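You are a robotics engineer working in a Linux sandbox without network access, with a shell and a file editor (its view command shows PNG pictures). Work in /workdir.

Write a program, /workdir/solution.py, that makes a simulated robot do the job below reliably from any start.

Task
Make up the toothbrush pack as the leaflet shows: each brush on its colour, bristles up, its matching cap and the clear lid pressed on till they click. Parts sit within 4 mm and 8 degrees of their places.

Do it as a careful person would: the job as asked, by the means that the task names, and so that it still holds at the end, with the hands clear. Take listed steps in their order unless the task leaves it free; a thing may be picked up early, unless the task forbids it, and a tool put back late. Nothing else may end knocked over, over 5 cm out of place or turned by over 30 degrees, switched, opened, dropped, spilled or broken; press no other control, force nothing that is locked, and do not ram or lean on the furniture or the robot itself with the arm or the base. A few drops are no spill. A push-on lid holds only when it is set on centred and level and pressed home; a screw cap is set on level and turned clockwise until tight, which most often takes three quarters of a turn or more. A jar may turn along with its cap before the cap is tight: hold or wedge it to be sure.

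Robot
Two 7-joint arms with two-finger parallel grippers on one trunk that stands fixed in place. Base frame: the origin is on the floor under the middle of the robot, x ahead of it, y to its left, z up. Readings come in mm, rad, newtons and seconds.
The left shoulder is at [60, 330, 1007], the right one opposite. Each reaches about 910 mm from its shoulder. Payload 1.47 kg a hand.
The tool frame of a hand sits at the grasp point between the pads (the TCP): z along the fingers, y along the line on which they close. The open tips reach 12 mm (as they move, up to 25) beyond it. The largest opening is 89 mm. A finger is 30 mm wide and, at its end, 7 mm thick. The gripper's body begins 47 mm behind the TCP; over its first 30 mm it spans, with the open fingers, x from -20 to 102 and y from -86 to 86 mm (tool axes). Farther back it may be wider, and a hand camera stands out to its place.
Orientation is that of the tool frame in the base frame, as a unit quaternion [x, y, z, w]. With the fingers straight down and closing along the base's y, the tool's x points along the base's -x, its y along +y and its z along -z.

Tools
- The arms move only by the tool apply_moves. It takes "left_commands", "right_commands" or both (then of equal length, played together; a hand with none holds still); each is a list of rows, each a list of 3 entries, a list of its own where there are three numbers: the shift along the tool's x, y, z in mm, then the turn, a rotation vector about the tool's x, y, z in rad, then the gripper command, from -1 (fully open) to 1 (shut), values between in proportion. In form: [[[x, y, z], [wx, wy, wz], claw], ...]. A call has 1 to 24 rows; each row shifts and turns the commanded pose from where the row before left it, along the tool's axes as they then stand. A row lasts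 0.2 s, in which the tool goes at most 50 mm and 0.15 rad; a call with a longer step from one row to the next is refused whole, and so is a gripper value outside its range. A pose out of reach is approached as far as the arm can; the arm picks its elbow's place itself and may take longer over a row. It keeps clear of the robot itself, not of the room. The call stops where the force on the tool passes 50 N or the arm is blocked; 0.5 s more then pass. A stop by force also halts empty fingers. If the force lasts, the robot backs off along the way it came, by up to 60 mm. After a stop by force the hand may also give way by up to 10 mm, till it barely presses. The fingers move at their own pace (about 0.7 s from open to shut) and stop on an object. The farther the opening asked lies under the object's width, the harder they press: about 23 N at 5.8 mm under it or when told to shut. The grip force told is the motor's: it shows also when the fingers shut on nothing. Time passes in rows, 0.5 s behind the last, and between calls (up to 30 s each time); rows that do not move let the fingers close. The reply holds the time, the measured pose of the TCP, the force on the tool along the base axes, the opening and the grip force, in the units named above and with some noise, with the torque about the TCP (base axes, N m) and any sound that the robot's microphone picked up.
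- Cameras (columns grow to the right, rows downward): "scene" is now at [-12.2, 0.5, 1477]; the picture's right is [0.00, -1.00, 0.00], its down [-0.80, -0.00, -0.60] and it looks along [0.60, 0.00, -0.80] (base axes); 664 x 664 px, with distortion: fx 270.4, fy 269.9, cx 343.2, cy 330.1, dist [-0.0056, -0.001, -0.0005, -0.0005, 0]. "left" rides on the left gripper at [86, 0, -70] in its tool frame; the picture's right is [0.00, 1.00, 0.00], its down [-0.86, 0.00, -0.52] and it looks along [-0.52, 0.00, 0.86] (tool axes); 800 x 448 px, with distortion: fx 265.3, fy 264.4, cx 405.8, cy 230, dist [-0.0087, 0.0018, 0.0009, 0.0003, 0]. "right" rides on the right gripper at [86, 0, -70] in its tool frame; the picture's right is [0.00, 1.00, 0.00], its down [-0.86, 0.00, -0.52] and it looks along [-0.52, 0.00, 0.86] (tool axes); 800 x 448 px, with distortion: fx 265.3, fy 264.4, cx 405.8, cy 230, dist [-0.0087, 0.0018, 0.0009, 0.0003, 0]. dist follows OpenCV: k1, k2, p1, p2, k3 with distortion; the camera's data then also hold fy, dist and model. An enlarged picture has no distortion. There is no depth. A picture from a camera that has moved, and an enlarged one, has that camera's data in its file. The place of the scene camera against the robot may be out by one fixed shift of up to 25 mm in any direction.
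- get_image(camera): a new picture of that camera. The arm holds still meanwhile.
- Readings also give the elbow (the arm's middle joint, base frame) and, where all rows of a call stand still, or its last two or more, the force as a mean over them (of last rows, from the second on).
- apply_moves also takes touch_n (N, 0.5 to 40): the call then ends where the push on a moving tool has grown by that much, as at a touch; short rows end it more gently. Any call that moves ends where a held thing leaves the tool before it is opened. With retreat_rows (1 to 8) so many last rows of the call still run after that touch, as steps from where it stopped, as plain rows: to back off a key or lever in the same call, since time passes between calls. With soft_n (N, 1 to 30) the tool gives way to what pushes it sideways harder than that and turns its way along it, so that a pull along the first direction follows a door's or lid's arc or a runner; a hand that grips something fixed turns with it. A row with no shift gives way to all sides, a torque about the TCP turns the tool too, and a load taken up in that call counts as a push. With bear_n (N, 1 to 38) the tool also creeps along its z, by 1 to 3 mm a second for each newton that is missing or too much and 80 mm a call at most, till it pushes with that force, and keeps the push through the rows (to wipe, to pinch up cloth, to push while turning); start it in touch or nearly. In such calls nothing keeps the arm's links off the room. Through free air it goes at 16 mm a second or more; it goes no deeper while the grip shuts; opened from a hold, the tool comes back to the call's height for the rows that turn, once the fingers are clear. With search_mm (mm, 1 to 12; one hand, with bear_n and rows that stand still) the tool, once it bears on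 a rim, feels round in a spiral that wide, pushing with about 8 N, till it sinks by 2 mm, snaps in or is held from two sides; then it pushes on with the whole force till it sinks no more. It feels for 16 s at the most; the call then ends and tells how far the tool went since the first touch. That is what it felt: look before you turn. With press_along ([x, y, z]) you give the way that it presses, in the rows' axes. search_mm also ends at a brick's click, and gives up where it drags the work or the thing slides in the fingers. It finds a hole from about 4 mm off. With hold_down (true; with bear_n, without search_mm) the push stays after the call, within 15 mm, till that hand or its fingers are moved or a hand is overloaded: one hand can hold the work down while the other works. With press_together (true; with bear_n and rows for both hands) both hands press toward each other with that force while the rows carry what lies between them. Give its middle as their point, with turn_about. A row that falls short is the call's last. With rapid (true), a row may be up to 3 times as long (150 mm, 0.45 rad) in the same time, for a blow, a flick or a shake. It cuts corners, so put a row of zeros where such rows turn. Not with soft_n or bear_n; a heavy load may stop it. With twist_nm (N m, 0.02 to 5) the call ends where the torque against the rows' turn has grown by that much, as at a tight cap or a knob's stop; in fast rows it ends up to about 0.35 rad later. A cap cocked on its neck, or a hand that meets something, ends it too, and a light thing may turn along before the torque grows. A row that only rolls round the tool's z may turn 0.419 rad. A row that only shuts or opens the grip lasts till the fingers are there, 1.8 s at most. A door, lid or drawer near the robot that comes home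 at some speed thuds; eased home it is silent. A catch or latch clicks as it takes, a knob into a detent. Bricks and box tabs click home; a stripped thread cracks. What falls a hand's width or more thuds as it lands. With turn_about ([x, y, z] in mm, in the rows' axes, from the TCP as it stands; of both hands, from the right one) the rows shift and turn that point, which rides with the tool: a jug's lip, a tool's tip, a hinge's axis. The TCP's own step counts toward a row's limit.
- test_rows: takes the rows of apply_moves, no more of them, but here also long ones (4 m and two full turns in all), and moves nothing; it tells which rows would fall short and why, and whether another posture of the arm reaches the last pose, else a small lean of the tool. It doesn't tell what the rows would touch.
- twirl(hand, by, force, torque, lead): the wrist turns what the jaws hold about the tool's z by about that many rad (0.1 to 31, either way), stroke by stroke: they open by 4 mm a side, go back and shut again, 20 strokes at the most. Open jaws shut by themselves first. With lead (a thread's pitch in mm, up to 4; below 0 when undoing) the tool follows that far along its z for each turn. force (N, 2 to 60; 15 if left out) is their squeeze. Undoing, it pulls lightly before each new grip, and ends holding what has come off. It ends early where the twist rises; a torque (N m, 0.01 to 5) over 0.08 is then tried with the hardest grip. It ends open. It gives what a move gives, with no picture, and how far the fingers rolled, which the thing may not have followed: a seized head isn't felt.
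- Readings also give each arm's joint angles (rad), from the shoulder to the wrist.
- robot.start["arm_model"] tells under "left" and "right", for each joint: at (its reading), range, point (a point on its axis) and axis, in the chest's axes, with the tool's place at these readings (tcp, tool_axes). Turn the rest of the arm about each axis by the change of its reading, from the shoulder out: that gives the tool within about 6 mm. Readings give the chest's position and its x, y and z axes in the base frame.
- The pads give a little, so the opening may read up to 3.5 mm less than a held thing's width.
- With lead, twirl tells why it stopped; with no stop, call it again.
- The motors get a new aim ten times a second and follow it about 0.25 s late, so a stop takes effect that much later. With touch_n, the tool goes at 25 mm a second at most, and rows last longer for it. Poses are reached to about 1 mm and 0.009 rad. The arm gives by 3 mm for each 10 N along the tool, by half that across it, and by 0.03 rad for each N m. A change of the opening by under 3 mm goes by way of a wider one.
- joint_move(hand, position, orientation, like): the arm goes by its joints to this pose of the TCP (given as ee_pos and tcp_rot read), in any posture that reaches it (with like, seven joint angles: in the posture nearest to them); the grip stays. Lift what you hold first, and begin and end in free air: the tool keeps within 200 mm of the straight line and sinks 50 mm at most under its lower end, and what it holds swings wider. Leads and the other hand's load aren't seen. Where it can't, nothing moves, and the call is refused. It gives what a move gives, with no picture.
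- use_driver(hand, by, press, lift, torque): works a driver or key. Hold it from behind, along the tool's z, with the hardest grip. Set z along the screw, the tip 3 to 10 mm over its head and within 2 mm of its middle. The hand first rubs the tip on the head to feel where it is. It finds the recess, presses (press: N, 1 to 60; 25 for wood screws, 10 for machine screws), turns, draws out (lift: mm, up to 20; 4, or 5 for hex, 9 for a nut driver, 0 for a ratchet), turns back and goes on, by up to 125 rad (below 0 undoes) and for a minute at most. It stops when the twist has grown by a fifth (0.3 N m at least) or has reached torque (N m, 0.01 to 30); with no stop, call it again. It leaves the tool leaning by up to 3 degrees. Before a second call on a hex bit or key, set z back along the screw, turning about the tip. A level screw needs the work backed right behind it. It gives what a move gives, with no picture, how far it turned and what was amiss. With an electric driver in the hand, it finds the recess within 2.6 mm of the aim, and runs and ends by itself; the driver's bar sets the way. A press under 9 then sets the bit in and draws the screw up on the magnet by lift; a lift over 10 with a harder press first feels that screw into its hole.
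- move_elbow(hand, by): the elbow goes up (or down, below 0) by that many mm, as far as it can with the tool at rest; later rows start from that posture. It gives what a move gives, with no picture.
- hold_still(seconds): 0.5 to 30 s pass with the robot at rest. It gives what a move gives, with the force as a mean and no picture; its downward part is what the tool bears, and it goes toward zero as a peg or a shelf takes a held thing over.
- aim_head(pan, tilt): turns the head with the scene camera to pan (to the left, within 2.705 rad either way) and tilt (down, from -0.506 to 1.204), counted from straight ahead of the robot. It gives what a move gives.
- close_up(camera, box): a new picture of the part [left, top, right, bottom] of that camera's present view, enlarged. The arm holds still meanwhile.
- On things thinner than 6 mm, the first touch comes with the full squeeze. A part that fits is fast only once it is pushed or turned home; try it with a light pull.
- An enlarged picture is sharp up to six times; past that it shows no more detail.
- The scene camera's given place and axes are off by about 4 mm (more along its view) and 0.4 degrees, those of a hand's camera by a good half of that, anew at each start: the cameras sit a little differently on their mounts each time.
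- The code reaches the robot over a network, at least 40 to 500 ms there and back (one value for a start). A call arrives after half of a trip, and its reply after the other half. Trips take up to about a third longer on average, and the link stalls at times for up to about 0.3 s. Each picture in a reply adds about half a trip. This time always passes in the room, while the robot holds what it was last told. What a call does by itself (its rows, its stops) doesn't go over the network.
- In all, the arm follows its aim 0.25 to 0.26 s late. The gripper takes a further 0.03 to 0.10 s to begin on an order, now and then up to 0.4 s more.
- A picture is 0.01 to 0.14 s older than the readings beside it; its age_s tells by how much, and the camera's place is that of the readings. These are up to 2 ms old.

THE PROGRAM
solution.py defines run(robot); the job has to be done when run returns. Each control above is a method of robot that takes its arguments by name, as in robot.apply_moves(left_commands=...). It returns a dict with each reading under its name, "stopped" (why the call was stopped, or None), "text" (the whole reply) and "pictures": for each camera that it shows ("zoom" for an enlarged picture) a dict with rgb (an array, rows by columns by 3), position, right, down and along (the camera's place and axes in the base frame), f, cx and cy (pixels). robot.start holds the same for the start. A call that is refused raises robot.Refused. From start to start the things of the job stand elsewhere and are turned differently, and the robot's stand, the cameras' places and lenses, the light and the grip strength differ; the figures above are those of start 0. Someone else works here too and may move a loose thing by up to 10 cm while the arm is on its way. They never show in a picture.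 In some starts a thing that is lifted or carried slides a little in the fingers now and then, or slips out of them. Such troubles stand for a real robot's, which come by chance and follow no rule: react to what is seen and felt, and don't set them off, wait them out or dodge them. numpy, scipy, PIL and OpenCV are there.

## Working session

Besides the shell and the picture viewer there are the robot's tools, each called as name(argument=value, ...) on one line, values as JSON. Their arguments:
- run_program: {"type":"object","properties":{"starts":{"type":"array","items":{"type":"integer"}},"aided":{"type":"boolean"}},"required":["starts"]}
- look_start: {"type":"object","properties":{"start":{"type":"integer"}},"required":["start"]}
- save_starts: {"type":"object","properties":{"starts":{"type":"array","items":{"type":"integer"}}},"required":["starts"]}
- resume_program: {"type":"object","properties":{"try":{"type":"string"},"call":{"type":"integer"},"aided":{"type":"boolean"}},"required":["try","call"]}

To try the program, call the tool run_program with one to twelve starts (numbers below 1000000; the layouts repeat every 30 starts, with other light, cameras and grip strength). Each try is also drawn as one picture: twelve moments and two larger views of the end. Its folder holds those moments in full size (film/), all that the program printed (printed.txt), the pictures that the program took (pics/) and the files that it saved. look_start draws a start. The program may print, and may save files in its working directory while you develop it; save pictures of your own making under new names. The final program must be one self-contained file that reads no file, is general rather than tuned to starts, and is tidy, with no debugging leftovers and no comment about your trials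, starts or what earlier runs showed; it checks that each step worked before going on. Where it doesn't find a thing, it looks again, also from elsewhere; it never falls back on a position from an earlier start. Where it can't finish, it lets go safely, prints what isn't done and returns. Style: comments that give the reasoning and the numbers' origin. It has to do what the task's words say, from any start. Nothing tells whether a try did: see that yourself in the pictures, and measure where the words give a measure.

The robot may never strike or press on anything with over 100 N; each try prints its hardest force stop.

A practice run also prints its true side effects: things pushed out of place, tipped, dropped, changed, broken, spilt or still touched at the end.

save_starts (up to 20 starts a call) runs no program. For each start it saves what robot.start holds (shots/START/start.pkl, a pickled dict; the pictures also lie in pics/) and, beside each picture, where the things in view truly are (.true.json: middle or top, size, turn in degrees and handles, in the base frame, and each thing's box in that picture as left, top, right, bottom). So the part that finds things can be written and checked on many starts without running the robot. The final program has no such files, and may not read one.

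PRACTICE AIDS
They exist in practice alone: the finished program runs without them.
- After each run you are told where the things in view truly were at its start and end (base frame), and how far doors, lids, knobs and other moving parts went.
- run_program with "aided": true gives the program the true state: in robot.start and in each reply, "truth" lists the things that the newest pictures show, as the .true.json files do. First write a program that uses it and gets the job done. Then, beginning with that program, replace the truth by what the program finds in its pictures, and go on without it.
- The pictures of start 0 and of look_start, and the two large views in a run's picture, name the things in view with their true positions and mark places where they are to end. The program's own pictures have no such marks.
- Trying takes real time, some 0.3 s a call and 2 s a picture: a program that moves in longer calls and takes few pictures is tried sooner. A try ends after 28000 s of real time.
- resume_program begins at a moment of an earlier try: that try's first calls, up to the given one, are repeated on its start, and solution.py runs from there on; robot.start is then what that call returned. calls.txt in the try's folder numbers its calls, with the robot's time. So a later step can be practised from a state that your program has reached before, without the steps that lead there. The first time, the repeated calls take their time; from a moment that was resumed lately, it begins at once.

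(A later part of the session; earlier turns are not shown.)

```bash
cd /workdir && cat dev/d_hand.py dev/hooks.py
```

```text
# ---------------------------------------------------------------- the hands

OPEN = 89.0                        # the largest opening
TIP = 24.5                         # the finger tips beyond the TCP at the small openings used here
FINGER_HALF = 15.0                 # half a finger's width
CAMERA = np.array([86.0, 0, -70])  # the hand camera in the tool frame
SIGHT = np.array([-0.52, 0, 0.86])  # the way it looks
LOOK_DOWN = 0.245                  # the pitch at which the picture's clear part looks straight down
PARK = np.array([430.0, 380.0, 950.0])
# From the arm model: the wrist joint lies 247 mm behind the TCP and 76 mm off the tool's axis,
# and 649 mm from the shoulder when the arm is straight.
WRIST_BACK, WRIST_OFF, STRAIGHT = 247.0, 76.0, 649.0


class Trouble(Exception):
    """A step did not go as planned; the caller looks again and retries."""


class OutOfReach(Trouble):
    pass


def fingers_down(point, heading=0.0, pitch=0.0, roll=0.0):
    """The tool with the middle of its finger tips at the point and its camera's side toward the
    heading. A pitch above 0 leans the wrist away from that side, a roll leans it sideways."""
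    R = turn(heading * Z) @ turn(roll * X) @ np.diag([1.0, -1, -1]) @ turn(pitch * Y)
    return Pose(point - TIP * R[:, 2], R)


def heading_of(tool):
    return np.arctan2(tool.R[0, 1], -tool.R[1, 1])


def squared(held):
    """A part's pose in the tool frame once the pads have centred it and squared it up."""
    across = held.R[:, 1]
    R = turn(np.cross(across, np.sign(across[1]) * Y))
    return Pose((TIP * Z + R @ (held.p - TIP * Z)) * (X + Z), R @ held.R)


def gripper_blocks(gap):
    """The gripper as boxes in the tool frame: each finger's tip, shank and link, and the body."""
    tip, y = 25 - 13 * (gap / OPEN) ** 2, gap / 2
    boxes = [grid((-15.5, 15.5), (y, y + 7.5), (tip, tip - 40)), grid((-15.5, 15.5), (y + 2, y + 15), (tip - 17, tip - 45)),
             np.vstack([grid((-19, 19), (y + 3, y + 21), [tip - 38]), grid((-19, 19), (y, y + 23), [tip - 50]),
                        grid((-19, 19), (10, 52), [-47])])]
    return [box * [1, side, 1] for box in boxes for side in (-1, 1)] + [grid((-38, 38), (-50, 50), (-47, -80))]


class Hand:
    def __init__(self, robot, side):
        self.robot, self.side = robot, side
        self.sign = 1 if side == "left" else -1
        chest = Pose(robot.start["chest position"], np.transpose(robot.start["chest axes"]))
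        self.shoulder = chest(robot.start["arm_model"][side]["point"][0])
        self.mount = None              # the correction of the camera's place
        self.overview = None           # its latest wide picture of the table
        self.source = None             # the tool's pose that would put back what it holds
        self.parked = False
        self.clicks = 0
        self.read(robot.start)
        self.opening = self.gap
        self.skew = np.eye(3)          # the commanded orientation is skew @ the measured one
        self.aim = self.pose           # where the commanded pose puts the tool, on average

    def read(self, reply):
        def get(name):
            return reply[f"{self.side}_{name}"]
        self.pose = Pose(get("ee_pos"), Rotation.from_quat(get("tcp_rot")).as_matrix())
        self.gap = get("finger_gap")
        self.clicks += any(line.startswith("heard") and ("snap" in line or "click" in line)
                           for line in reply["text"].splitlines())
        return reply

    @property
    def tips(self):
        return self.pose(TIP * Z)

    def stretch(self, tool):
        """How far the wrist joint is from the shoulder with the tool there."""
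        local = tool.R.T @ (tool.p - self.shoulder) - WRIST_BACK * Z
        return np.hypot(np.hypot(local[0], local[1]) - WRIST_OFF, local[2])

    def twist(self, tool):
        """About where the last joint stands with the tool there: 0 with the camera on the side
        away from the shoulder. It can't pass +-3.05."""
        local = tool.R.T @ (tool.p - self.shoulder) - WRIST_BACK * Z
        return np.arctan2(local[1], local[0])

    def reaches(self, tool):
        return self.stretch(tool) < STRAIGHT - 12 and abs(self.twist(tool)) < 2.8

    def leaning(self, tool, about, least=0.0):
        """The tool leaned back toward the shoulder, about that point, till the arm reaches it."""
        axis = np.cross(-Z, unit((about - self.shoulder) * (X + Y)))
        for angle in np.arange(least, 0.7, 0.02):
            R = turn(angle * axis)
            leaned = Pose(about + R @ (tool.p - about), R @ tool.R)
            if self.reaches(leaned):
                return leaned
        raise OutOfReach(f"the {self.side} hand can't reach {about.round()}")

    def can_face(self, point, heading):
        return abs(self.twist(fingers_down(point, heading))) < 2.6

    def send(self, poses, **options):
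        """One row for each pose. Gives why the rows were stopped, or None."""
        self.parked, aim, why = False, self.aim, None
        claw = float(np.clip(1 - 2 * self.opening / OPEN, -1, 1))
        while poses and not why:
            rows = []
            for pose in poses[:24]:
                rows.append([((pose.p - aim.p) @ self.skew @ aim.R).tolist(), turn_vector(aim.R.T @ pose.R).tolist(), claw])
                aim = pose
            poses = poses[24:]
            reply = self.read(self.robot.apply_moves(**{f"{self.side}_commands": rows}, **options))
            why = reply["stopped"] or ("out of reach" if "out of reach" in reply["text"] else None)
        if aim.distance(self.pose)[1] < 0.03:
            self.skew = self.skew @ aim.R @ self.pose.R.T
        # A small miss is half a lasting offset, which the next call makes up for, and half chance.
        miss = self.pose.p - aim.p
        self.aim = self.pose if why or np.linalg.norm(miss) > 4 else self.pose.shifted(-miss / 2)
        return why

    def path(self, start, goal, step, pivot=TIP * Z):
        """Poses that take the pivot along a straight line, by at most `step` mm a row, easing in
        and out. The tool turns the way round that keeps the last joint off its stop."""
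        swing = wrap(heading_of(goal) - heading_of(start))
        swing += 2 * np.pi * np.round((self.twist(goal) - self.twist(start) - swing) / (2 * np.pi))
        rest = turn_vector((turn(swing * Z) @ start.R).T @ goal.R)
        a, b = start(pivot), goal(pivot)
        angle = abs(swing) + np.linalg.norm(rest)
        length = np.linalg.norm(b - a) + angle * np.linalg.norm(pivot)
        count = int(np.ceil(1.3 * max(length / step, angle / min(0.14, step / 100), 0.1)))
        poses = []
        for t in np.arange(1, count + 1) / count:
            t -= 0.28 * np.sin(2 * np.pi * t) / (2 * np.pi)
            R = turn(t * swing * Z) @ start.R @ turn(t * rest)
            poses.append(Pose(a + t * (b - a) - R @ pivot, R))
        return poses

    def move(self, *goals, step=45.0):
        """Through free air. Two more rows let the lagging arm come to rest."""
        poses = [self.aim]
        for goal in goals:
            poses += self.path(poses[-1], goal, step)
        why = self.send(poses[1:] + [goal] * 2)
        if why:
            raise Trouble(f"the {self.side} hand was stopped: {why}")

    def travel(self, goal, height, step=45.0):
        """Up, across and down, with the finger tips no lower than that height on the way across."""
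        def raised(tool):
            return tool.shifted(Z * max(0.0, height - tool(TIP * Z)[2]))
        self.move(raised(self.aim), raised(goal), goal, step=step)

    def touch(self, goal, force=2.0, step=2.5):
        """Slowly toward the goal, till the push grows by that force. Gives how many mm it fell short."""
        way = unit(goal.p - self.aim.p)
        self.send(self.path(self.aim, goal, step), touch_n=force)
        return (goal.p - self.pose.p) @ way

    def open_to(self, opening):
        self.opening, aim = opening, self.aim
        self.send([aim])
        self.aim = aim

    def park(self, height=None):
        """Out of the other hand's way, in the plain posture with the elbow up. From a place near
        the table it goes by way of that height."""
        point, heading = PARK * [1, self.sign, 1], heading_of(self.pose)
        goal = fingers_down(point, heading if height and self.can_face(point, heading) else -self.sign * np.pi / 2)
        if height:
            self.travel(goal, height)
        away = goal.p - self.shoulder
        like = [-self.sign * np.arctan2(away[1], away[0]), 0.3, 0, 1.8, 0, 1.2, self.sign * self.twist(goal)]
        self.read(self.robot.joint_move(hand=self.side, position=goal.p.tolist(), like=[float(q) for q in like],
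                                        orientation=Rotation.from_matrix(goal.R).as_quat().tolist()))
        self.aim, self.skew, self.parked = self.pose, goal.R @ self.pose.R.T, True

    def viewpoint(self, target, distance, heading, pitch=LOOK_DOWN, lean=0.0):
        """The tool pose that has the target in the camera's clear part, above the fingers."""
        R = fingers_down(np.zeros(3), heading if self.can_face(target, heading) else heading + np.pi, pitch).R
        return self.leaning(Pose(target - R @ (CAMERA + distance * turn(0.3 * Y) @ SIGHT), R), target, lean)

    def look(self, points=None):
        """A picture from this hand: whole, or enlarged round the points."""
        blocks = [self.pose(block) for block in gripper_blocks(self.gap)]
        if points is None:
            return View(self.robot.get_image(camera=self.side)["pictures"][self.side], self.mount, blocks)
        lens = self.robot.start["pictures"][self.side]
        size = np.array(lens["rgb"].shape[1::-1], float)
        local = (self.pose.inv()(points) - CAMERA) @ np.c_[Y, np.cross(SIGHT, Y), SIGHT]
        pixels = np.clip(local[:, :2] / np.maximum(local[:, 2:], 1) * lens["f"] + [lens["cx"], lens["cy"]], 0, size)
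        # The box has the picture's own shape; past six times there is no more detail.
        half = size / 2 * np.clip((np.ptp(pixels, axis=0) / size).max(), 1 / 6, 1)
        middle = np.clip((pixels.min(0) + pixels.max(0)) / 2, half, size - half)
        box = np.round(np.r_[middle - half, middle + half]).astype(int).tolist()
        return View(self.robot.close_up(camera=self.side, box=box)["pictures"]["zoom"], self.mount, blocks)



# ======== development hooks
import pickle, time, sys
np.set_printoptions(precision=1, suppress=True, linewidth=200)
_LOG = open('log.txt', 'w'); _print = print
def print(*a):
    _print(*a, file=_LOG, flush=True)
    if not str(a[0]).startswith((' ', '==')): _print(*a)
def _true(name):
    key = {'base': 'pack base', 'lid': 'pack lid'}.get(name) or name.replace(' cap', ' brush cap') if not name.endswith('brush') else name.replace('brush', 'toothbrush')
    return [(t['centre'], t['yaw'], t['tilt']) for t in _S.get('last') or [] if key in t['name']][:1] or ''
_S = dict(n=0, calls=0, job=None, truth={})
def six(p): return p.six() * [1, 1, 1, 57.3, 57.3, 57.3]
def _caller(k=2):
    f = sys._getframe(k); names = []
    while f and len(names) < 1:
        if f.f_code.co_name not in ('view_from', 'stereo', 'w', '<listcomp>', 'travel', 'move', 'touch', 'send', 'track_base'): names.append(f.f_code.co_name)
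        f = f.f_back
    return names[0]
_look = Hand.look
def look(self, points=None):
    v = _look(self, points); _S['n'] += 1; v.n = _S['n']
    name = f"{_S['n']:03d}_{self.side[0]}_{_caller()}"
    pickle.dump(dict(jpg=cv2.imencode('.jpg', v.rgb[..., ::-1], [1, 97, cv2.IMWRITE_JPEG_SAMPLING_FACTOR, cv2.IMWRITE_JPEG_SAMPLING_FACTOR_444])[1], told=(v.told.p, v.told.R), cam=(v.camera.p, v.camera.R), f=v.f, c=v.centre, blocks=v.blocks, tool=(self.pose.p, self.pose.R), truth=_S.get('last'), fits=[]), open(name + '.pkl', 'wb'))
    v.file = name + '.pkl'
    return v
Hand.look = look
_fit = fit
def fit(shape, guess, views, spreads, reach=4.0):
    p, s = _fit(shape, guess, views, spreads, reach); c = _caller()
    if c != 'calibrate':
        d = pickle.load(open(views[-1].file, 'rb')); d['fits'].append((shape.name, guess.p, guess.R, p.p, p.R, list(spreads), reach)); pickle.dump(d, open(views[-1].file, 'wb'))
        if s > 0.15 or c != 'inspect':
            mk = [round(float(find_mark(views[-1], p, m, 2)[1]), 2) for m in shape.marks]
            print(f'  fit {c} {shape.name} v{views[-1].n} s={s:.2f} d={six(guess.inv() @ p)} at {p.p} {np.degrees(p.yaw):.1f}', mk or '', _true(shape.name))
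    return p, s
_cal = calibrate
def calibrate(*a):
    m, b, e = _cal(*a); print('  cal', m * [1, 1, 1, 57.3, 57.3, 57.3], b.p, round(np.degrees(b.yaw), 2), np.array(e)); return m, b, e
_spot = spot
def spot(shape, views, table):
    r = _spot(shape, views, table); print('  spot', shape.name, [f'v{v.n}' for v in views], [(p.p[:2].round().tolist(), round(np.degrees(p.yaw)), round(float(s), 2)) for p, s in r[:2]]); return r
_touch = Hand.touch
def touch(self, goal, force=2.0, step=2.5):
    s = _touch(self, goal, force, step); print(f'  touch {_caller()} c{_S["calls"]} short={s:.1f} err={six(goal.inv() @ self.pose)} gap={self.gap} F={_S["F"][self.side]}'); return s
Hand.touch = touch
_move = Hand.move
def move(self, *goals, step=45.0):
    _move(self, *goals, step=step); e = six(goals[-1].inv() @ self.pose)
    if step <= 5 or np.linalg.norm(e[:3]) > 4.5: print(f'  move {_caller()} c{_S["calls"]} err={e}', _S['q'][self.side] if np.linalg.norm(e[:3]) > 7 else '')
Hand.move = move
def _wrap(name):
    f = getattr(Job, name)
    def w(self, *a):
        print(f'== {name} {[x for x in a if isinstance(x, str)]} c{_S["calls"]} t={_S.get("clock")}')
        return f(self, *a)
    setattr(Job, name, w)
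for _n in ('first_look', 'slide_base', 'feel_floor', 'calibrate_camera', 'lay_brush', 'straighten', 'fit_cap', 'fit_lid', 'press_lid', 'put_back'): _wrap(_n)
_adv = Job.advance
def advance(self):
    st = {k: v for k, v in self.__dict__.items() if k not in ('left', 'right', 'hands', 'pack_view')}
    enc = lambda v: ('P', v.p, v.R) if isinstance(v, Pose) else {k: enc(x) for k, x in v.items()} if isinstance(v, dict) else v
    pickle.dump(dict(job=enc(st), hands=[dict(mount=h.mount, parked=h.parked, opening=h.opening, skew=h.skew) for h in self.hands]), open(f'state{_S["calls"]:04d}.st', 'wb'))
    return _adv(self)
Job.advance = advance
class _Robot:
    def __init__(s, r): s.r, s.start, s.Refused = r, r.start, r.Refused
    def __getattr__(s, name):
        def call(**k):
            _S['calls'] += 1
            rep = getattr(s.r, name)(**k)
            if 'clock' in rep: _S['clock'] = rep['clock']; _S['q'] = {h: rep[h + '_joint angles'] for h in ('left', 'right')}; _S['F'] = {h: rep[h + '_ft_force'] for h in ('left', 'right')}
            if rep.get('truth'): _S['last'] = rep['truth']
            ex = [l for l in rep['text'].split('\n') if l.startswith('heard') or 'reach' in l or 'short' in l]
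            why = rep.get('stopped')
            if why and 'as much as was asked' in why: why = ''; ex = [l for l in ex if 'as much as' not in l]
            if ex or why: print(f'  ! c{_S["calls"]} {name} {why} {ex}'[:330])
            return rep
        return call
_run = run
def run(robot):
    if RESUME:
        import glob
        folder, call = RESUME
        st = pickle.load(open(f'/workdir/runs/{folder}/state{call:04d}.st', 'rb'))
        s0 = pickle.load(open(f'/workdir/shots/{int(folder.split("start")[1]) % 30}/start.pkl', 'rb'))
        robot.start.update(robot.hold_still(seconds=0.5))
        for k in ('pictures', 'arm_model'): robot.start[k] = s0[k]
        dec = lambda v: Pose(v[1], v[2]) if isinstance(v, tuple) and v[:1] == ('P',) else {k: dec(x) for k, x in v.items()} if isinstance(v, dict) else v
        init = Job.__init__; _S['calls'] = call + 1
        def again(self, r):
            init(self, r); self.__dict__.update(dec(st['job']))
            for h, d in zip(self.hands, st['hands']):
                h.__dict__.update(d)
                if not h.parked: h.park(self.clear)
            for h in self.hands: self.survey(h, *LOOKOUTS[0]); h.park(self.clear)
        Job.__init__ = again
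    t0 = time.time()
    try: _run(_Robot(robot))
    finally: print('calls', _S['calls'], 'pictures', _S['n'], 'clock', _S.get('clock'), 'real', round(time.time() - t0))
```

```bash
cd /workdir && sed -n 1,250p dev/f_job.py
```

```text
# ---------------------------------------------------------------- the job

BASE, HANDLE = Base(), Handle()
WORK_X = 640.0                     # here both arms reach all of the pack with upright fingers
WORK_YAW = -np.pi / 2              # the heads point to the right, the side of the caps
# Where a hand looks for things, as (x, y toward its own side): each picture covers the table
# from 150 mm inward of that point to 400 mm outward, but for two corners behind the fingers.
LOOKOUTS = [(695, 115), (720, 340), (680, -70), (600, 200), (780, 200)]
LEVEL = [10, 10, 0.2, 0.001, 0.001, 0.1]     # spreads for a thing that lies level at a known height


class Job:
    def __init__(self, robot):
        self.left, self.right = self.hands = Hand(robot, "left"), Hand(robot, "right")
        self.table, self.felt = TABLE, False
        self.base = self.work = None   # the base's pose, and where it is worked on
        self.laid = set()              # the colours that lay right at the last look
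        self.askew = {}                # the poses of those that lay nearly right
        self.capped = set()            # the colours whose cap has clicked
        self.last = {}                 # where parts were last let go, by name
        self.lid_home = None           # the tool's pose at the lid's first place, once it has left it
        self.lid_tries = 0
        self.closed = False

    @property
    def clear(self):
        """Finger tips at this height pass over everything: the lid's handle is 54 mm high."""
        return self.table + 75

    def use(self, hand):
        """Gets the other hand out of this one's way."""
        for other in self.hands:
            if other is not hand and not other.parked:
                other.park(self.clear)
        return hand

    # ------------------------------------------------------------ finding things

    def view_from(self, hand, tool, points=None):
        hand.travel(tool.shifted(Z * max(0.0, self.clear - tool(TIP * Z)[2])), self.clear)
        return hand.look(points)

    def survey(self, hand, x, y):
        hand.opening = OPEN
        target = np.array([x, hand.sign * y, self.table])
        hand.overview = self.view_from(hand, hand.viewpoint(target, 340, -hand.sign * np.pi / 2))

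    def guesses(self, hand, shape):
        """Rough poses, the likeliest first; it looks anew, and from elsewhere, as they run out."""
        if shape.name in self.last:
            yield self.last.pop(shape.name)
        doubtful = []
        for lookout in [None] + LOOKOUTS:
            if lookout:
                self.survey(hand, *lookout)
            for pose, score in spot(shape, [hand.overview], self.table):
                if score > 0.65:
                    yield pose
                elif lookout:
                    doubtful.append((score, pose))
        for _, pose in sorted(doubtful, key=lambda find: -find[0])[:4]:
            yield pose

    def locate(self, hand, shape, measure):
        for guess in self.guesses(hand, shape):
            try:
                pose = measure(hand, shape, guess)
            except OutOfReach:
                continue
            if pose:
                return pose
        raise Trouble(f"the {shape.name} is nowhere to be seen")

    def stereo(self, hand, shape, pose, distance, heading, pitch, spreads):
        """Measures a thing from above and then at a slant, which tells its height."""
        views = []
        for lean in (0.0, 0.5):
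            views.append(self.view_from(hand, hand.viewpoint(pose.p, distance, heading, pitch, lean), pose(shape.extent)))
            pose, share = fit(shape, pose, views, spreads, 10)
            if share < 0.3:
                return None
        return pose

    def measure_base(self, hand, shape, pose):
        """From straight above. The picture is kept: it shows the brushes too."""
        heading = pose.yaw + (np.pi if hand is self.right else 0)
        if not hand.can_face(pose.p, heading):
            heading += np.pi
        hand.opening = 40          # the fingers then hide neither the rim nor the brushes' ribs
        tool = hand.viewpoint(pose.p + 12 * turn(heading * Z) @ X, 255, heading)
        self.pack_view = self.view_from(hand, tool, pose(shape.extent))
        sure = self.felt and hand.mount is not None
        start = Pose.flat([*pose.p[:2], self.table + Base.FLOOR], pose.yaw)
        pose, share = fit(shape, start, [self.pack_view], LEVEL if sure else np.add(LEVEL, [0, 0, 10, 0, 0, 0]), 12)
        return Pose.flat(pose.p, pose.yaw) if share > 0.35 else None

    def measure_brush(self, hand, shape, pose):
        hand.opening = 30
        return self.stereo(hand, shape, pose, 220, pose.yaw, LOOK_DOWN, [10, 10, 10, 0.002, 0.05, 0.1])

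    def measure_cap(self, hand, shape, pose):
        hand.opening = 36
        if np.sin(pose.yaw) > 0:
            pose = pose.nudged([0, 0, 0, 0, 0, np.pi])
        return self.stereo(hand, shape, pose, 180, pose.yaw + np.pi, 0.0, [10, 10, 5, 0.002, 0.002, 0.2])

    def measure_lid(self, hand, shape, pose):
        """From straight above, where an error in its height doesn't shift its middle."""
        hand.opening = 50
        pose = min(pose, pose.nudged([0, 0, 0, 0, 0, np.pi]),
                   key=lambda p: abs(hand.twist(fingers_down(p.p, p.yaw)) - 0.3))
        for _ in range(2):
            view = self.view_from(hand, hand.viewpoint(pose.p, 170, pose.yaw), pose(shape.extent))
            guess, (pose, share) = pose, fit(shape, pose, [view], [10, 10, 5, 0.002, 0.002, 0.2], 10)
            if share < 0.7:
                return None
            if np.linalg.norm((pose.p - guess.p)[:2]) < 6:
                break
        return pose

    # ------------------------------------------------------------ gripping and letting go

    def pick(self, hand, shape, pose, tool, opening, width):
        """Grips the part with the tool there. Gives the part's pose in the tool frame."""
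        tool = hand.leaning(tool, tool(TIP * Z))
        hand.opening = opening
        hand.travel(tool.shifted(22 * Z), self.clear - 10)
        # A finger that lands on the part stops 13 mm short; less is the surface beside it.
        if hand.touch(tool, 3, 4) > 8:
            raise Trouble(f"a finger landed on something at the {shape.name}")
        hand.open_to(0)
        if abs(hand.gap - width) > 2.6:
            raise Trouble(f"the fingers shut to {hand.gap:.1f} mm at the {shape.name}")
        hand.source, hand.width = hand.pose, hand.gap
        return squared(hand.pose.inv() @ pose)

    def let_go(self, hand, retreat=30 * Z):
        """Opens only so far that the fingers leave the neighbours alone, and rises. The squeeze
        is eased first, or they would spring open; by under 3 mm they would go wider on the way."""
        hand.source = None
        hand.open_to(hand.gap - 1.3)
        hand.open_to(hand.gap + 3.9)
        hand.move(hand.aim.shifted(retreat), step=15)

    def put_back(self, hand):
        hand.travel(hand.source.shifted(20 * Z), hand.source(TIP * Z)[2] + 50, step=30)
        hand.touch(hand.source.shifted(-5 * Z))
        self.let_go(hand)

    # ------------------------------------------------------------ the base

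    def find_base(self, hand):
        self.last[BASE.name] = self.base
        self.base = self.locate(self.use(hand), BASE, self.measure_base)

    def first_look(self):
        for hand in self.hands:
            self.survey(hand, *LOOKOUTS[0])
        views = [hand.overview for hand in self.hands]
        finds = spot(BASE, views, self.table)
        self.use(self.left)
        self.base = finds[0][0] if finds else self.locate(self.left, BASE, self.measure_base)
        self.work = Pose.flat([WORK_X, between_trays(views, WORK_X, self.base.p[1], self.table), 0], WORK_YAW)

    def at_work_place(self):
        """The trays leave 50 mm at each end, and a cap needs 35 mm before the heads."""
        off = self.work.inv() @ self.base
        return -25 < off.p[0] < 12 and abs(off.p[1]) < 35 and abs(off.yaw) < 0.12

    def slide_base(self):
        """Pinches the rim and slides the base to the middle of the free table, then turns it there."""
        start = self.base
        shift, swing = (self.work.p - start.p) * (X + Y), wrap(self.work.yaw - start.yaw)
        track = [start.shifted(t * shift) for t in np.linspace(0, 1, 2 + int(np.linalg.norm(shift) / 5))]
        track += [Pose.flat(track[-1].p, start.yaw + t * swing) for t in np.linspace(0, 1, 2 + int(abs(swing) / 0.05))[1:]]
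        plans = []
        # Beside a brush's handle there is no room for a finger, beside its neck there is.
        places = Base.BARE_X[1:] if self.laid else Base.BARE_X
        for hand, x, side, heading, pitch in product(self.hands, places, (-1, 1), (0, np.pi), (0, 0.15, -0.15)):
            pinch = fingers_down(np.array([x, side * (Base.HALF[1] - 1.5), FINGER_HALF * abs(pitch)]), heading, pitch)
            tools = list(takewhile(lambda tool: hand.reaches(tool) and tool(CAMERA + 30 * X)[0] < FAR,
                                   (pose @ pinch for pose in track)))
            if tools:
                plans.append(((len(tools), -abs(pitch), -max(map(hand.stretch, tools))), hand, tools))
        if not plans:
            raise Trouble("no hand reaches the base's rim")
        _, hand, tools = max(plans, key=lambda plan: plan[0])
        self.use(hand).opening = 11 if self.laid else 24
        hand.travel(tools[0].shifted(25 * Z), self.clear)
        short = hand.touch(tools[0].shifted(-8 * Z), 2, 3)
        if short > 16:
            raise Trouble("a finger landed on something at the base's rim")
        lift = (short - 8 + 0.8) * Z        # the inner finger has felt the floor
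        hand.move(tools[0].shifted(lift))
        hand.open_to(0)
        why = hand.send([tool.shifted(lift) for tool in tools], touch_n=15)
        self.base = hand.pose @ tools[0].inv() @ start
        hand.open_to(11)
        hand.move(hand.aim.shifted(40 * Z), step=15)
        if why:
            raise Trouble(f"the base got stuck: {why}")

    def feel_floor(self):
        hand = self.use(self.left)
        tool = fingers_down(self.base([Base.BARE_X[0], 0, 0]), self.base.yaw)
        hand.opening = 0
        hand.travel(tool.shifted(12 * Z), self.clear)
        if not 1 < hand.touch(tool.shifted(-12 * Z), 1.5, 1.5) < 23:
            raise Trouble("the base's floor was not felt where it was seen")
        self.table, self.felt = hand.tips[2] - Base.FLOOR, True

    def calibrate_camera(self, hand):
        """The parts fit to about 1 mm, and the camera's place is told to 2 or 3."""
        base = Pose.flat([*self.base.p[:2], self.table + Base.FLOOR], self.base.yaw)
        patches = base(corners((45, 76, 0)) + Base.PATCH_X * X)
        self.use(hand).opening = OPEN
        views = [self.view_from(hand, hand.viewpoint(patches.mean(0), distance, hand.sign * (swing - np.pi / 2), pitch), patches)
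                 for distance, swing, pitch in ((300, 0, 0.3), (220, -1.2, -0.1), (220, 1.3, 0.1), (175, 0, 0.3))]
        mount, base, misses = calibrate(BASE, base, views)
        if max(misses) > 0.4:
            raise Trouble("the pictures of the base don't agree with each other")
        hand.mount, self.base = mount, Pose.flat(base.p, base.yaw)

    # ------------------------------------------------------------ the brushes

    def seat(self, colour):
        """A brush's place. With its cap it is then in the middle, its tail 1.5 mm off the end wall."""
        return self.base @ Pose([-1, Base.LANES[colour], Base.SEAT + Brush.HALF[2]])

    def resting(self, colour):
        """A cap's weight tips its brush over the front clip by 6 degrees."""
        return self.seat(colour).nudged(np.array([0, 0, 0.7, 0, 0.1, 0]) * (colour in self.capped))

    def inspect(self, hand):
        """Measures the base and sees which brushes lie right and which still show their bristles."""
        self.find_base(hand)
        passed, self.laid, self.askew = self.laid, set(), {}
        for colour in Base.LANES:
            brush, seat = Brush(colour), self.resting(colour)
            pose, share = fit(brush, seat, [self.pack_view], [4, 3, 0.3, 0.002, 0.02, 0.04], 6)
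            ribs, tufts = (find_mark(self.pack_view, pose, mark, 2)[1] > LIKE for mark in Brush.marks)
            off = seat.inv() @ pose
            if ribs and tufts:
                self.capped.discard(colour)
            # The task allows 4 mm, at the brush and at its cap. One that has passed gets a little
            # more than a new one, or the measurement's noise would have it fail by turns.
            limit = 2.9 if colour in passed else 2.2
            if ribs and abs(off.p[0]) < limit and abs(off.p[1]) < 1.8 and abs(off(78 * X)[1]) < limit:
                self.laid.add(colour)
```

```bash
cd /workdir && sed -n 250,470p dev/f_job.py; cat dev/tr.py dev/v.py dev/mk.sh dev/ld.py dev/ed.py; ls runs | tail -20
```

```text
                self.laid.add(colour)
            elif ribs and share > 0.3 and abs(off.p[1]) < 4:
                self.askew[colour] = pose
            elif share > 0.2:
                self.last[brush.name] = pose

    def straighten(self, colour):
        """Pinches a brush that lies nearly right, high up, where the fingers spare its neighbours."""
        hand, pose = self.use(self.left), self.askew[colour]
        held = self.pick(hand, Brush(colour), pose, fingers_down(pose([-22, 0, -2]), pose.yaw), 18, 2 * Brush.HALF[1])
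        goal = self.resting(colour)
        goal.p[2] = pose.p[2]
        hand.move(hand.aim.shifted(2 * Z), goal.shifted(2 * Z) @ held.inv(), step=3)
        hand.touch(goal @ held.inv(), 1.5, 1)
        self.let_go(hand)

    def check_grip(self, hand, shape, held, view, spreads):
        """Sees where a held part sits now. Sideways it can only be midway between the fingers:
        what the picture has it off by is an error in the camera's place, and is taken out."""
        seen, share = fit(shape, hand.pose @ held, [view], spreads, 8)
        if share < 0.3:
            raise Trouble(f"the {shape.name} is not seen between the fingers")
        seen = hand.pose.inv() @ seen
        hand.mount[0] -= seen.p[1]
        view.camera = view.told.nudged(hand.mount)
        shift, angle = held.distance(squared(seen))
        return squared(seen) if shift > 2 or angle > 0.06 else held

    def lay_brush(self, colour):
        hand, brush = self.use(self.left), Brush(colour)
        pose = self.locate(hand, brush, self.measure_brush)
        # Between the two rows of clips. If it lies raised, on rails or clips, the grip is deep enough
        # to keep it should it slide, and leans so that the camera sees its bristles.
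        depth, pitch = (7, 0.25) if pose.p[2] > self.table + 15 else (3, 0)
        tips = pose([-22, 0, -depth])
        crowded = (abs(self.base.inv()(tips)) < Base.HALF + 20)[:2].all()
        held = self.pick(hand, brush, pose, fingers_down(tips, pose.yaw, pitch), 18 if crowded else 30, 2 * Brush.HALF[1])
        # It is carried low, 10 mm over the other brushes' bristles, so that a slip does no harm.
        hand.travel(self.seat(colour).shifted(16 * Z) @ held.inv(), self.table + 41, step=30)
        view = hand.look(self.base(BASE.extent))
        held = self.check_grip(hand, brush, held, view, [5, 2, 5, 0.002, 0.1, 0.005])
        self.track_base(view)
        tool = self.seat(colour) @ held.inv()
        hand.move(tool.shifted(14 * Z), step=15)
        hand.move(tool.shifted(9 * Z), step=5)
        # On top of the clips it stops 7 mm high; the next look will show that.
        hand.touch(tool.shifted(-4 * Z), 1.5, 2)
        self.let_go(hand)

    def track_base(self, view):
        pose, share = fit(BASE, self.base, [view], LEVEL, 8)
        if share < 0.3:
            raise Trouble("the base is no longer where it was")
        self.base = Pose.flat(pose.p, pose.yaw)

    # ------------------------------------------------------------ the caps

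    def hold_brush(self, colour):
        """Shut fingers press the handle between its clips, which holds the base too. They lean
        away from the other hand, so that their lower corner bears 14 mm behind their middle."""
        hand, pitch = self.left, 0.3
        tips = self.seat(colour)([Base.BARE_X[0], 0, Brush.HALF[2] + FINGER_HALF * np.sin(pitch)])
        hand.opening = 0
        hand.travel(fingers_down(tips + 15 * Z, self.base.yaw + np.pi, -pitch), self.clear)
        hand.move(fingers_down(tips + 4 * Z, self.base.yaw + np.pi, -pitch), step=10)
        hand.send([hand.aim] * 6, bear_n=7, hold_down=True, press_along=(-hand.pose.R[2]).tolist())
        if abs(hand.tips[2] - tips[2]) > 3:
            raise Trouble(f"the {colour} brush was not felt in its place")

    def fit_cap(self, colour):
        hand, cap, brush = self.use(self.right), Cap(colour), Brush(colour)
        pose = self.locate(hand, cap, self.measure_cap)
        self.hold_brush(colour)
        # Gripped high and toward the closed end, the fingers stay clear of the neighbours.
        held = self.pick(hand, cap, pose, fingers_down(pose([6, 0, 0.5]), pose.yaw + np.pi, 0.1), 36, 2 * Cap.HALF[1] + 0.5)
        # Home, its 2 mm end wall meets the head, and it is centred on head and bristles.
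        home = Pose([Brush.HALF[0] + 2 - Cap.HALF[0], 0, 4.4])
        before = 2 * Cap.HALF[0] - 2       # so far out, its mouth is at the head's tip
        hand.travel(self.seat(colour) @ home.shifted([before + 12, 0, 7]) @ held.inv(), self.table + 43, step=30)
        held = self.check_grip(hand, cap, held, hand.look((hand.pose @ held)(cap.extent)), [0.02, 2, 5, 0.002, 0.002, 0.005])
        view = hand.look(self.base(corners((60, 76, 0)) + 85 * X))
        self.track_base(view)
        head, _ = fit(brush, self.seat(colour), [view], [3, 1, 0.1, 0.002, 0.002, 0.015], 4)
        if find_mark(view, head, Brush.TUFTS, 1)[1] < LIKE:
            raise Trouble(f"the {brush.name}'s bristles are not seen")

        def tool(out, dy=0.0, dz=0.0):
            return head @ home.shifted([out, dy, dz]) @ held.inv()

        # The picture hardly shows how far it has slid down; set on the base's rim, it is felt.
        hand.move(tool(before + 6, 0, 3), step=10)
        if hand.touch(tool(before + 6, 0, -7), 1.5, 1.5) < 1:
            raise Trouble(f"the {cap.name} was not felt on the base's rim")
        cap_pose = hand.pose @ held
        held = hand.pose.inv() @ cap_pose.shifted(Z * (self.table + Base.FLOOR + Base.RIM + Cap.HALF[2] - cap_pose.p[2]))
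        # The head has 1.2 mm of room in the cap each way; where it is blocked, it tries beside.
        clicks = hand.clicks
        for beside in ((0, 0), (0, 1.2), (1.1, 0), (-1.1, 0), (0, -1.0)):
            hand.move(tool(before + 7, *beside), step=5)
            hand.move(tool(before + 3, *beside), step=5)
            if hand.touch(tool(before - 8, *beside), 3, 2) < 2.5:
                hand.touch(tool(-3, *beside), 4, 3)
                if hand.clicks == clicks:
                    hand.touch(tool(-8, *beside), 6, 1.5)
            if hand.clicks > clicks:
                self.capped.add(colour)
                self.let_go(hand, 15 * self.base.R[:, 0] + 25 * Z)
                self.left.move(self.left.aim.shifted(30 * Z), step=10)
                return
        hand.move(tool(before + 10), step=10)
        raise Trouble(f"the {cap.name} did not go on")

    # ------------------------------------------------------------ the lid

    def fit_lid(self):
        hand = self.use(self.right)
        pose = self.locate(hand, HANDLE, self.measure_lid)
        held = self.pick(hand, HANDLE, pose, fingers_down(pose([0, 0, -13]), pose.yaw), 44, 2 * Handle.HALF[1])
        hand.source = self.lid_home = self.lid_home or hand.source
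        # The lid's edge passes 15 mm over the tipped-up brush tails.
        carry = self.table + Base.FLOOR + 45 + Handle.TOP - 13
        # Nothing can be measured well through the lid, so it waits aside while the other hand looks.
        hand.travel(self.lid_home.shifted((carry - self.lid_home(TIP * Z)[2]) * Z), carry, step=25)
        hand.parked = True
        self.inspect(self.left)
        self.left.park(self.clear)
        if self.missing() != ["the lid"] or not self.at_work_place():
            self.put_back(hand)
            self.lid_home = None
            return
        # It fits inside the rim with 1 mm to spare. A new try goes a little beside the last.
        dx, dy = ((0, 0), (0, 0), (0.9, 0), (-0.9, 0), (0, 0.8), (0, -0.8))[self.lid_tries % 6]
        self.lid_tries += 1
        place = self.base @ Pose.flat([dx, dy, Handle.TOP], np.pi)
        tool = place @ held.inv()
        hand.travel(tool.shifted(42 * Z), carry, step=25)
        hand.move(tool.shifted(34 * Z), step=5)
        if hand.touch(tool.shifted(12 * Z), 1.5, 3) < 1:
            hand.touch(tool.shifted(-3 * Z), 1.5, 1.5)
        self.last[HANDLE.name] = place
        self.let_go(hand)
        self.press_lid(place)

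    def press_lid(self, place):
        """With shut fingers on the handle's top, so that it is free to settle into the rim."""
        hand, tool = self.right, fingers_down(place.p, place.yaw)
        hand.opening = 0
        hand.move(tool.shifted(22 * Z), step=15)
        hand.open_to(0)
        clicks = hand.clicks
        # At most it stands on the rim; any higher and it is on the parts, which must not be crushed.
        # The touch is slow, lest the lid click before it is home.
        if hand.touch(tool.shifted(8 * Z), 1.5, 2) < 1.5 and hand.touch(tool.shifted(-4 * Z), 1.2, 0.7) > 2:
            hand.touch(tool.shifted(-35 * Z), 18, 2)      # it clicks at 16 N at the most
            if hand.clicks == clicks:
                hand.touch(tool.shifted(-35 * Z), 12, 2)
        height = hand.tips[2] - place.p[2]
        hand.move(hand.aim.shifted(40 * Z), step=10)
        if hand.clicks == clicks:
            raise Trouble(f"the lid did not click; it stood {height:.1f} mm high")
        self.closed = True

    # ------------------------------------------------------------ the whole

    def missing(self):
        return ([f"the {colour} brush" for colour in Base.LANES if colour not in self.laid]
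                + [f"the {colour} cap" for colour in Base.LANES if colour not in self.capped]
                + ["the lid"] * (not self.closed))

    def advance(self):
        """Looks at the pack and does the first thing that is still to do, in the leaflet's order."""
        if self.work is None:
            return self.first_look()
        if self.lid_home:                  # the lid is about and may be in the way
            return self.fit_lid()
        self.inspect(self.right if self.left.parked and not self.right.parked else self.left)
        if not self.at_work_place():
            return self.slide_base()
        if not self.felt:
            self.feel_floor()
        for hand in self.hands[::-1]:
            if hand.mount is None:
                return self.calibrate_camera(hand)
        for colour in Base.LANES:
            if colour not in self.laid:
                return self.straighten(colour) if colour in self.askew else self.lay_brush(colour)
        for colour in Base.LANES:
            if colour not in self.capped:
                return self.fit_cap(colour)
        return self.fit_lid()

    def recover(self):
        """Puts back what is still held, and takes both hands away."""
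        for hand in self.hands[::-1]:
            if hand.source and hand.gap > 6:
                self.put_back(hand)
            hand.source = None
            if not hand.parked:
                hand.park(self.clear)


def run(robot):
    job = Job(robot)
    for hand in job.hands:
        hand.park()
    troubles = 0
    for _ in range(45):                    # the job takes 14 steps when all goes well
        try:
            job.advance()
        except (Trouble, robot.Refused) as trouble:
            print(f"Trouble: {trouble}")
            troubles += 1
            job.recover()
        if job.closed or troubles > MAX_TROUBLES:
            break
    job.recover()
    print("The pack is made up." if job.closed else "Not done: " + ", ".join(job.missing()))


MAX_TROUBLES = 4
import sys, re
# tr.py run pattern [before after count] : the log's sections round the troubles
t = open(f'runs/{sys.argv[1]}/log.txt').read(); pat = sys.argv[2]
b, a, n = (list(map(int, sys.argv[3:6])) + [0, 0, 1][len(sys.argv[3:6]):])
parts = re.split(r'(?m)^(?=== )', t); shown = set()
for i, p in enumerate(parts):
    if re.search(pat, p) and n > 0:
        n -= 1
        for k in range(max(0, i - b), min(len(parts), i + a + 1)):
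            if k not in shown:
                shown.add(k); print('\n'.join(re.sub(r'\.0\b| +(?=[ \]])', '', l)[:230] for l in parts[k].split('\n') if 'fit inspect' not in l and l))
import sys, glob, pickle, cv2, numpy as np
from PIL import Image
# v.py out cols pattern...   : contact sheet of saved views
out, cols = sys.argv[1], int(sys.argv[2]); ims = []
for p in sys.argv[3:]:
    for f in sorted(glob.glob(p)):
        im = cv2.imdecode(pickle.load(open(f, 'rb'))['jpg'], 1)[..., ::-1].copy()
        cv2.putText(im, f[-40:], (3, 14), 0, 0.5, (255, 255, 0), 1); ims.append(im)
h = max(i.shape[0] for i in ims); w = max(i.shape[1] for i in ims)
W = Image.new('RGB', (w * cols, h * ((len(ims) + cols - 1) // cols)))
for n, i in enumerate(ims): W.paste(Image.fromarray(i), (n % cols * w, n // cols * h))
if W.width > 1600: W = W.resize((1600, W.height * 1600 // W.width), Image.LANCZOS)
W.save(out)
#!/bin/bash
# offline test: core + loader + test script
cd /workdir; cat dev/a_geo.py dev/b_view.py dev/c_model.py dev/d_hand.py $(ls dev/e_find.py dev/f_job.py 2>/dev/null) dev/ld.py $1 > dev/t.py; shift; python3 dev/t.py "$@"

import pickle, glob, sys, time
from PIL import Image
np.set_printoptions(precision=2, suppress=True, linewidth=170)
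def six(p): return p.six() * [1, 1, 1, 57.3, 57.3, 57.3]
def ld(pattern, mount='kept'):
    f = sorted(glob.glob(pattern))[0]; d = pickle.load(open(f, 'rb'))
    R = d['told'][1]
    v = View(dict(rgb=cv2.imdecode(d['jpg'], 1)[..., ::-1], position=d['told'][0], right=R[:, 0], down=R[:, 1], along=R[:, 2], f=d['f'][0], fy=d['f'][1], cx=d['c'][0], cy=d['c'][1]), None if isinstance(mount, str) else mount)
    if isinstance(mount, str): v.camera = Pose(*d['cam'])
    v.blocks = d.get('blocks', ()); v.d = d; v.name = f
    if 'tool' in d: v.tool = Pose(*d['tool'])
    return v
def draw(v, items, reach=1.0):
    im = v.rgb.copy()
    for shape, pose in items:
        for g in shape.edges(pose.inv()(v.camera.p)):
            for u in v.project(pose(g[0])): cv2.circle(im, tuple(np.round(u * 16).astype(int).tolist()), 20, (255, 255, 255), -1, cv2.LINE_AA, 4)
        for u in find_edges(v, pose, shape, reach)[1]: cv2.circle(im, tuple(np.round(u * 16).astype(int).tolist()), 14, (0, 0, 0), -1, cv2.LINE_AA, 4)
    cv2.putText(im, v.name[-34:], (3, 12), 0, 0.45, (255, 255, 0), 1)
    return im
def sheet(ims, cols=2, name='m1.png', width=1600):
    h = max(i.shape[0] for i in ims); w = max(i.shape[1] for i in ims)
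    W = Image.new('RGB', (w * cols, h * ((len(ims) + cols - 1) // cols)))
    for n, i in enumerate(ims): W.paste(Image.fromarray(i), (n % cols * w, n // cols * h))
    if W.width > width: W = W.resize((width, W.height * width // W.width), Image.LANCZOS)
    W.save(name)
H, J, M, V, K = 'dev/d_hand.py', 'dev/f_job.py', 'dev/c_model.py', 'dev/b_view.py', 'dev/hooks.py'
def sub(f, a, b):
    s = open(f).read(); assert s.count(a) == 1, (f, s.count(a), a); open(f, 'w').write(s.replace(a, b))
def between(f, a, b, new):
    s = open(f).read(); i = s.index(a); j = s.index(b, i); open(f, 'w').write(s[:i] + new + s[j:])
019_start17
019_start18
019_start19
020_start10
020_start11
021_start10
022_start10
023_start10
024_start10
025_start11
025_start12
025_start13
025_start14
026_start12
027_start15
027_start16
027_start17
027_start18
027_start19
027_start20
```

View /workdir/start0/pics/000_scene.png

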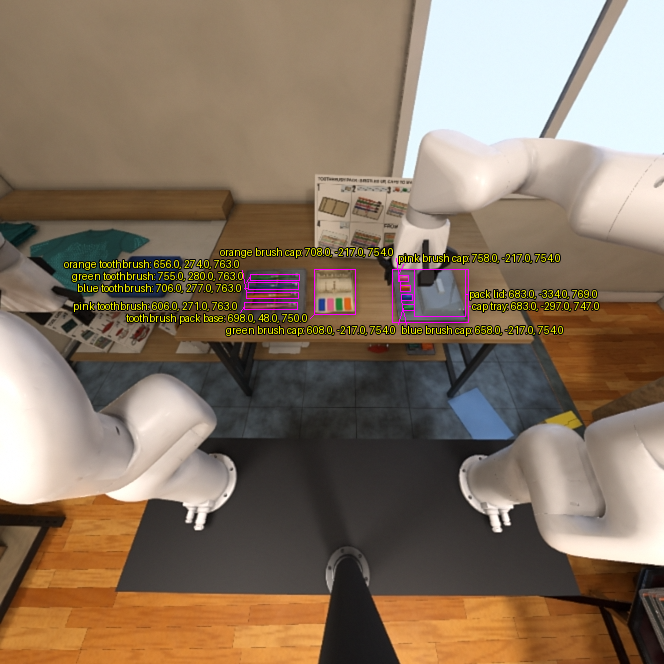

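```bash
cd /workdir && python3 dev/tr.py 027_start18 'fit_lid' 0 1 4 | cut -c1-220 | head -90
```

```text
== fit_lid [] c242 t=520.9
 spot lid ['v2'] [([684, -336], -1, 0.97), ([482, -109], -176, 0.58)]
 fit measure_lid lid v51 s=0.95 d=[-0.8 1.2 1.5 -0. -0. 0.9] at [ 683.3 -334.8 791.2] 0.2 [([683, -334, 769], 0, 0)]
 touch pick c248 short=0.6 err=[ 0.8 0.3 -0.6 0.1 0.1 0.1] gap=44.1 F=[0.3, 0.3, 0.1]
 fit measure_base base v52 s=0.70 d=[ 0.1 0.1 -0.2 0. 0.1 0.] at [645.5 -4.5 743.5] -89.4 [([645, -4, 750], -89, 0)]
 move fit_lid c256 err=[-0.7 0.4 -0.4 -0. 0.2 -0.1] 
 touch fit_lid c257 short=-0.1 err=[-0.5 1. 0.1 0. -0.3 -0.1] gap=22.2 F=[0.2, -0.5, -0.5]
 touch fit_lid c258 short=14.4 err=[ -0.1 1.1 -14.4 -0.1 -0.4 -0.1] gap=22.2 F=[0.5, 0.2, 0.7]
== press_lid [] c261 t=568.6
 touch press_lid c264 short=0.8 err=[ 0.9 -0.6 -0.9 -0.2 -0.2 -0.1] gap=0 F=[-0.3, -0.4, 0.4]
 touch press_lid c265 short=7.7 err=[ 0. -0.9 -7.7 -0.2 -0.2 -0.1] gap=0 F=[-0.5, -0.4, 0.5]
 touch press_lid c266 short=38.6 err=[ 2.1 3. -38.7 -0.6 0.1 -0.1] gap=0 F=[0, 1, 0.8]
 touch press_lid c267 short=38.9 err=[ 2.2 3.4 -38.7 -0.6 0.2 0.1] gap=0 F=[-0.6, -1.2, 1.8]
Trouble: the lid did not click; it stood 3.7 mm high
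 move park c269 err=[-1.4 -2.8 5.2 0. -0.2 -0.] 
== fit_lid [] c270 t=589.4
 fit measure_lid lid v53 s=0.44 d=[ 1.5 4.4 2.6 -0. 0. 0.9] at [641.1 -3. 796.2] 91.5 [([652, -3, 772], 91, 3)]
 spot lid ['v2'] [([684, -336], -1, 0.97), ([482, -109], -176, 0.58)]
 fit measure_lid lid v54 s=0.00 d=[0. 0. 0. 0. 0. 0.] at [ 684.1 -336. 789.7] -0.7 [([652, -3, 772], 91, 3)]
 spot lid ['v55'] [([481, -113], 10, 0.58), ([496, -48], -105, 0.49)]
 spot lid ['v56'] [([482, -269], 171, 0.71)]
 fit measure_lid lid v57 s=0.38 d=[ 2.9 -3.2 11.3 -0. 0. 9.1] at [ 484.4 -273. 801.] 0.1 [([652, -3, 772], 91, 3)]
 spot lid ['v58'] [([496, 31], 66, 0.54), ([712, -48], 92, 0.52)]
 spot lid ['v59'] [([485, -154], 83, 0.4), ([407, -169], 165, 0.38)]
 spot lid ['v60'] [([622, -118], -160, 0.39), ([503, -178], 172, 0.39)]
 fit measure_lid lid v61 s=0.37 d=[ -0.4 -1.2 1.1 -0. -0. -10.3] at [ 480.9 -114. 790.8] -0.4 [([652, -3, 772], 91, 3)]
 fit measure_lid lid v62 s=0.42 d=[ 0.2 -0.4 -0. 0. -0. 23.9] at [496. 31. 789.7] 90.2 [([652, -3, 772], 91, 3)]
 fit measure_lid lid v63 s=0.47 d=[ 2.7 1.3 0.2 0. 0. -1.4] at [710.1 -44.9 789.9] 90.9 [([652, -3, 772], 91, 3)]
 fit measure_lid lid v64 s=0.42 d=[ 0. -0.1 0. 0. -0. 15.2] at [496.1 -48. 789.7] 90.2 [([652, -3, 772], 91, 3)]
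Trouble: the lid is nowhere to be seen
== fit_lid [] c296 t=646.7
 spot lid ['v60'] [([622, -118], -160, 0.39), ([503, -178], 172, 0.39)]
 spot lid ['v65'] [([481, -114], 5, 0.59), ([712, -42], -78, 0.5)]
 spot lid ['v66'] [([487, -271], 174, 0.7), ([511, -297], 108, 0.36)]
 fit measure_lid lid v67 s=0.32 d=[ 1.4 -4. 9.4 -0. 0. 6.] at [ 488. -274.8 799.1] 0 [([652, -3, 772], 91, 3)]
 spot lid ['v68'] [([496, 38], -104, 0.54), ([476, 73], 158, 0.47)]
 spot lid ['v69'] [([409, -174], -3, 0.39), ([650, -118], 164, 0.39)]
 spot lid ['v70'] [([500, -177], -6, 0.42), ([622, -119], 19, 0.38)]
 fit measure_lid lid v71 s=0.36 d=[ 1.4 1. 1.8 0. -0. -5.7] at [ 482.1 -112.4 791.5] -0.4 [([652, -3, 772], 91, 3)]
 fit measure_lid lid v72 s=0.42 d=[-0.1 0.5 0. 0. -0. 14.5] at [495.8 37.6 789.7] 90.1 [([652, -3, 772], 91, 3)]
 fit measure_lid lid v73 s=0.45 d=[-4.4 4.6 15.2 0. 0. -7.1] at [708.4 -47.3 804.9] 94.9 [([652, -3, 772], 91, 3)]
 fit measure_lid lid v74 s=0.15 d=[-0.5 1.2 2.2 0. 0. -1.] at [475.9 74.4 791.9] -23.3 [([652, -3, 772], 91, 3)]
Trouble: the lid is nowhere to be seen
== fit_lid [] c319 t=698.6
 spot lid ['v70'] [([500, -177], -6, 0.42), ([622, -119], 19, 0.38)]
 spot lid ['v75'] [([483, -114], 9, 0.55), ([714, -46], -78, 0.5)]
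 spot lid ['v76'] [([487, -272], 170, 0.71), ([508, -272], 21, 0.36)]
 fit measure_lid lid v77 s=0.30 d=[ 2.2 -2.1 9.9 -0. 0. 10.2] at [ 489.2 -274.8 799.6] -0 [([652, -3, 772], 91, 3)]
 spot lid ['v78'] [([494, 34], 68, 0.55), ([477, 70], 155, 0.49)]
 spot lid ['v79'] [([480, -158], -117, 0.5), ([614, -120], 165, 0.43)]
 spot lid ['v80'] [([622, -118], -162, 0.38), ([503, -178], 167, 0.37)]
 fit measure_lid lid v81 s=0.42 d=[ 0.8 -1.9 -0. 0. -0. 21.7] at [495.7 34. 789.7] 90.2 [([652, -3, 772], 91, 3)]
 fit measure_lid lid v82 s=0.42 d=[ 0.2 -0.9 5.6 -0. -0. -9.5] at [ 483.7 -115.2 795.3] -0.5 [([652, -3, 772], 91, 3)]
 fit measure_lid lid v83 s=0.06 d=[-2.2 -2.8 1. 0. 0. 6.7] at [ 481.5 -161.3 790.7] 69.7 [([652, -3, 772], 91, 3)]
 fit measure_lid lid v84 s=0.17 d=[ 2.7 2. -0.7 0. 0. 7.3] at [711.5 -43.7 789.] 109.3 [([652, -3, 772], 91, 3)]
Trouble: the lid is nowhere to be seen
== fit_lid [] c342 t=748.3
 spot lid ['v80'] [([622, -118], -162, 0.38), ([503, -178], 167, 0.37)]
 spot lid ['v85'] [([483, -114], 7, 0.55), ([496, -58], -93, 0.48)]
 spot lid ['v86'] [([485, -269], 172, 0.65), ([506, -298], 105, 0.37)]
 spot lid ['v87'] [([495, 33], -109, 0.56), ([481, 69], 151, 0.48)]
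 spot lid ['v88'] [([410, -168], -6, 0.36), ([480, -156], -93, 0.35)]
 spot lid ['v89'] [([498, -176], 166, 0.41), ([517, -181], 167, 0.4)]
 fit measure_lid lid v90 s=0.35 d=[ 1.7 -2.9 9.6 -0. 0. 7.9] at [ 486.5 -272.3 799.3] 0 [([652, -3, 772], 91, 3)]
 fit measure_lid lid v91 s=0.42 d=[ 0.3 -0.8 -0. 0. -0. 18.7] at [495.6 32.8 789.7] 90.1 [([652, -3, 772], 91, 3)]
 fit measure_lid lid v92 s=0.38 d=[-0.1 1. 3. 0. -0. -7.4] at [ 482.6 -112.8 792.7] -0.3 [([652, -3, 772], 91, 3)]
 fit measure_lid lid v93 s=0.42 d=[ 0. -0.4 -0. -0. -0. 3.2] at [496.4 -58. 789.7] 90.2 [([652, -3, 772], 91, 3)]
Trouble: the lid is nowhere to be seen
Not done: the lid
calls 362 pictures 93 clock 791.2 real 630
```

```bash
cd /workdir && ls runs/027_start18 | tail -42 | tr '\n' ' '; python3 dev/v.py m1.png 2 'runs/027_start18/05[0-5]_*.pkl'
```

```text
076_r_survey.pkl 077_r_measure_lid.pkl 078_r_survey.pkl 079_r_survey.pkl 080_r_survey.pkl 081_r_measure_lid.pkl 082_r_measure_lid.pkl 083_r_measure_lid.pkl 084_r_measure_lid.pkl 085_r_survey.pkl 086_r_survey.pkl 087_r_survey.pkl 088_r_survey.pkl 089_r_survey.pkl 090_r_measure_lid.pkl 091_r_measure_lid.pkl 092_r_measure_lid.pkl 093_r_measure_lid.pkl calls.txt film film.png log.txt pics printed.txt solution.py state0002.st state0008.st state0020.st state0035.st state0048.st state0065.st state0082.st state0099.st state0116.st state0144.st state0175.st state0206.st state0237.st state0270.st state0296.st state0319.st state0342.st 
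```

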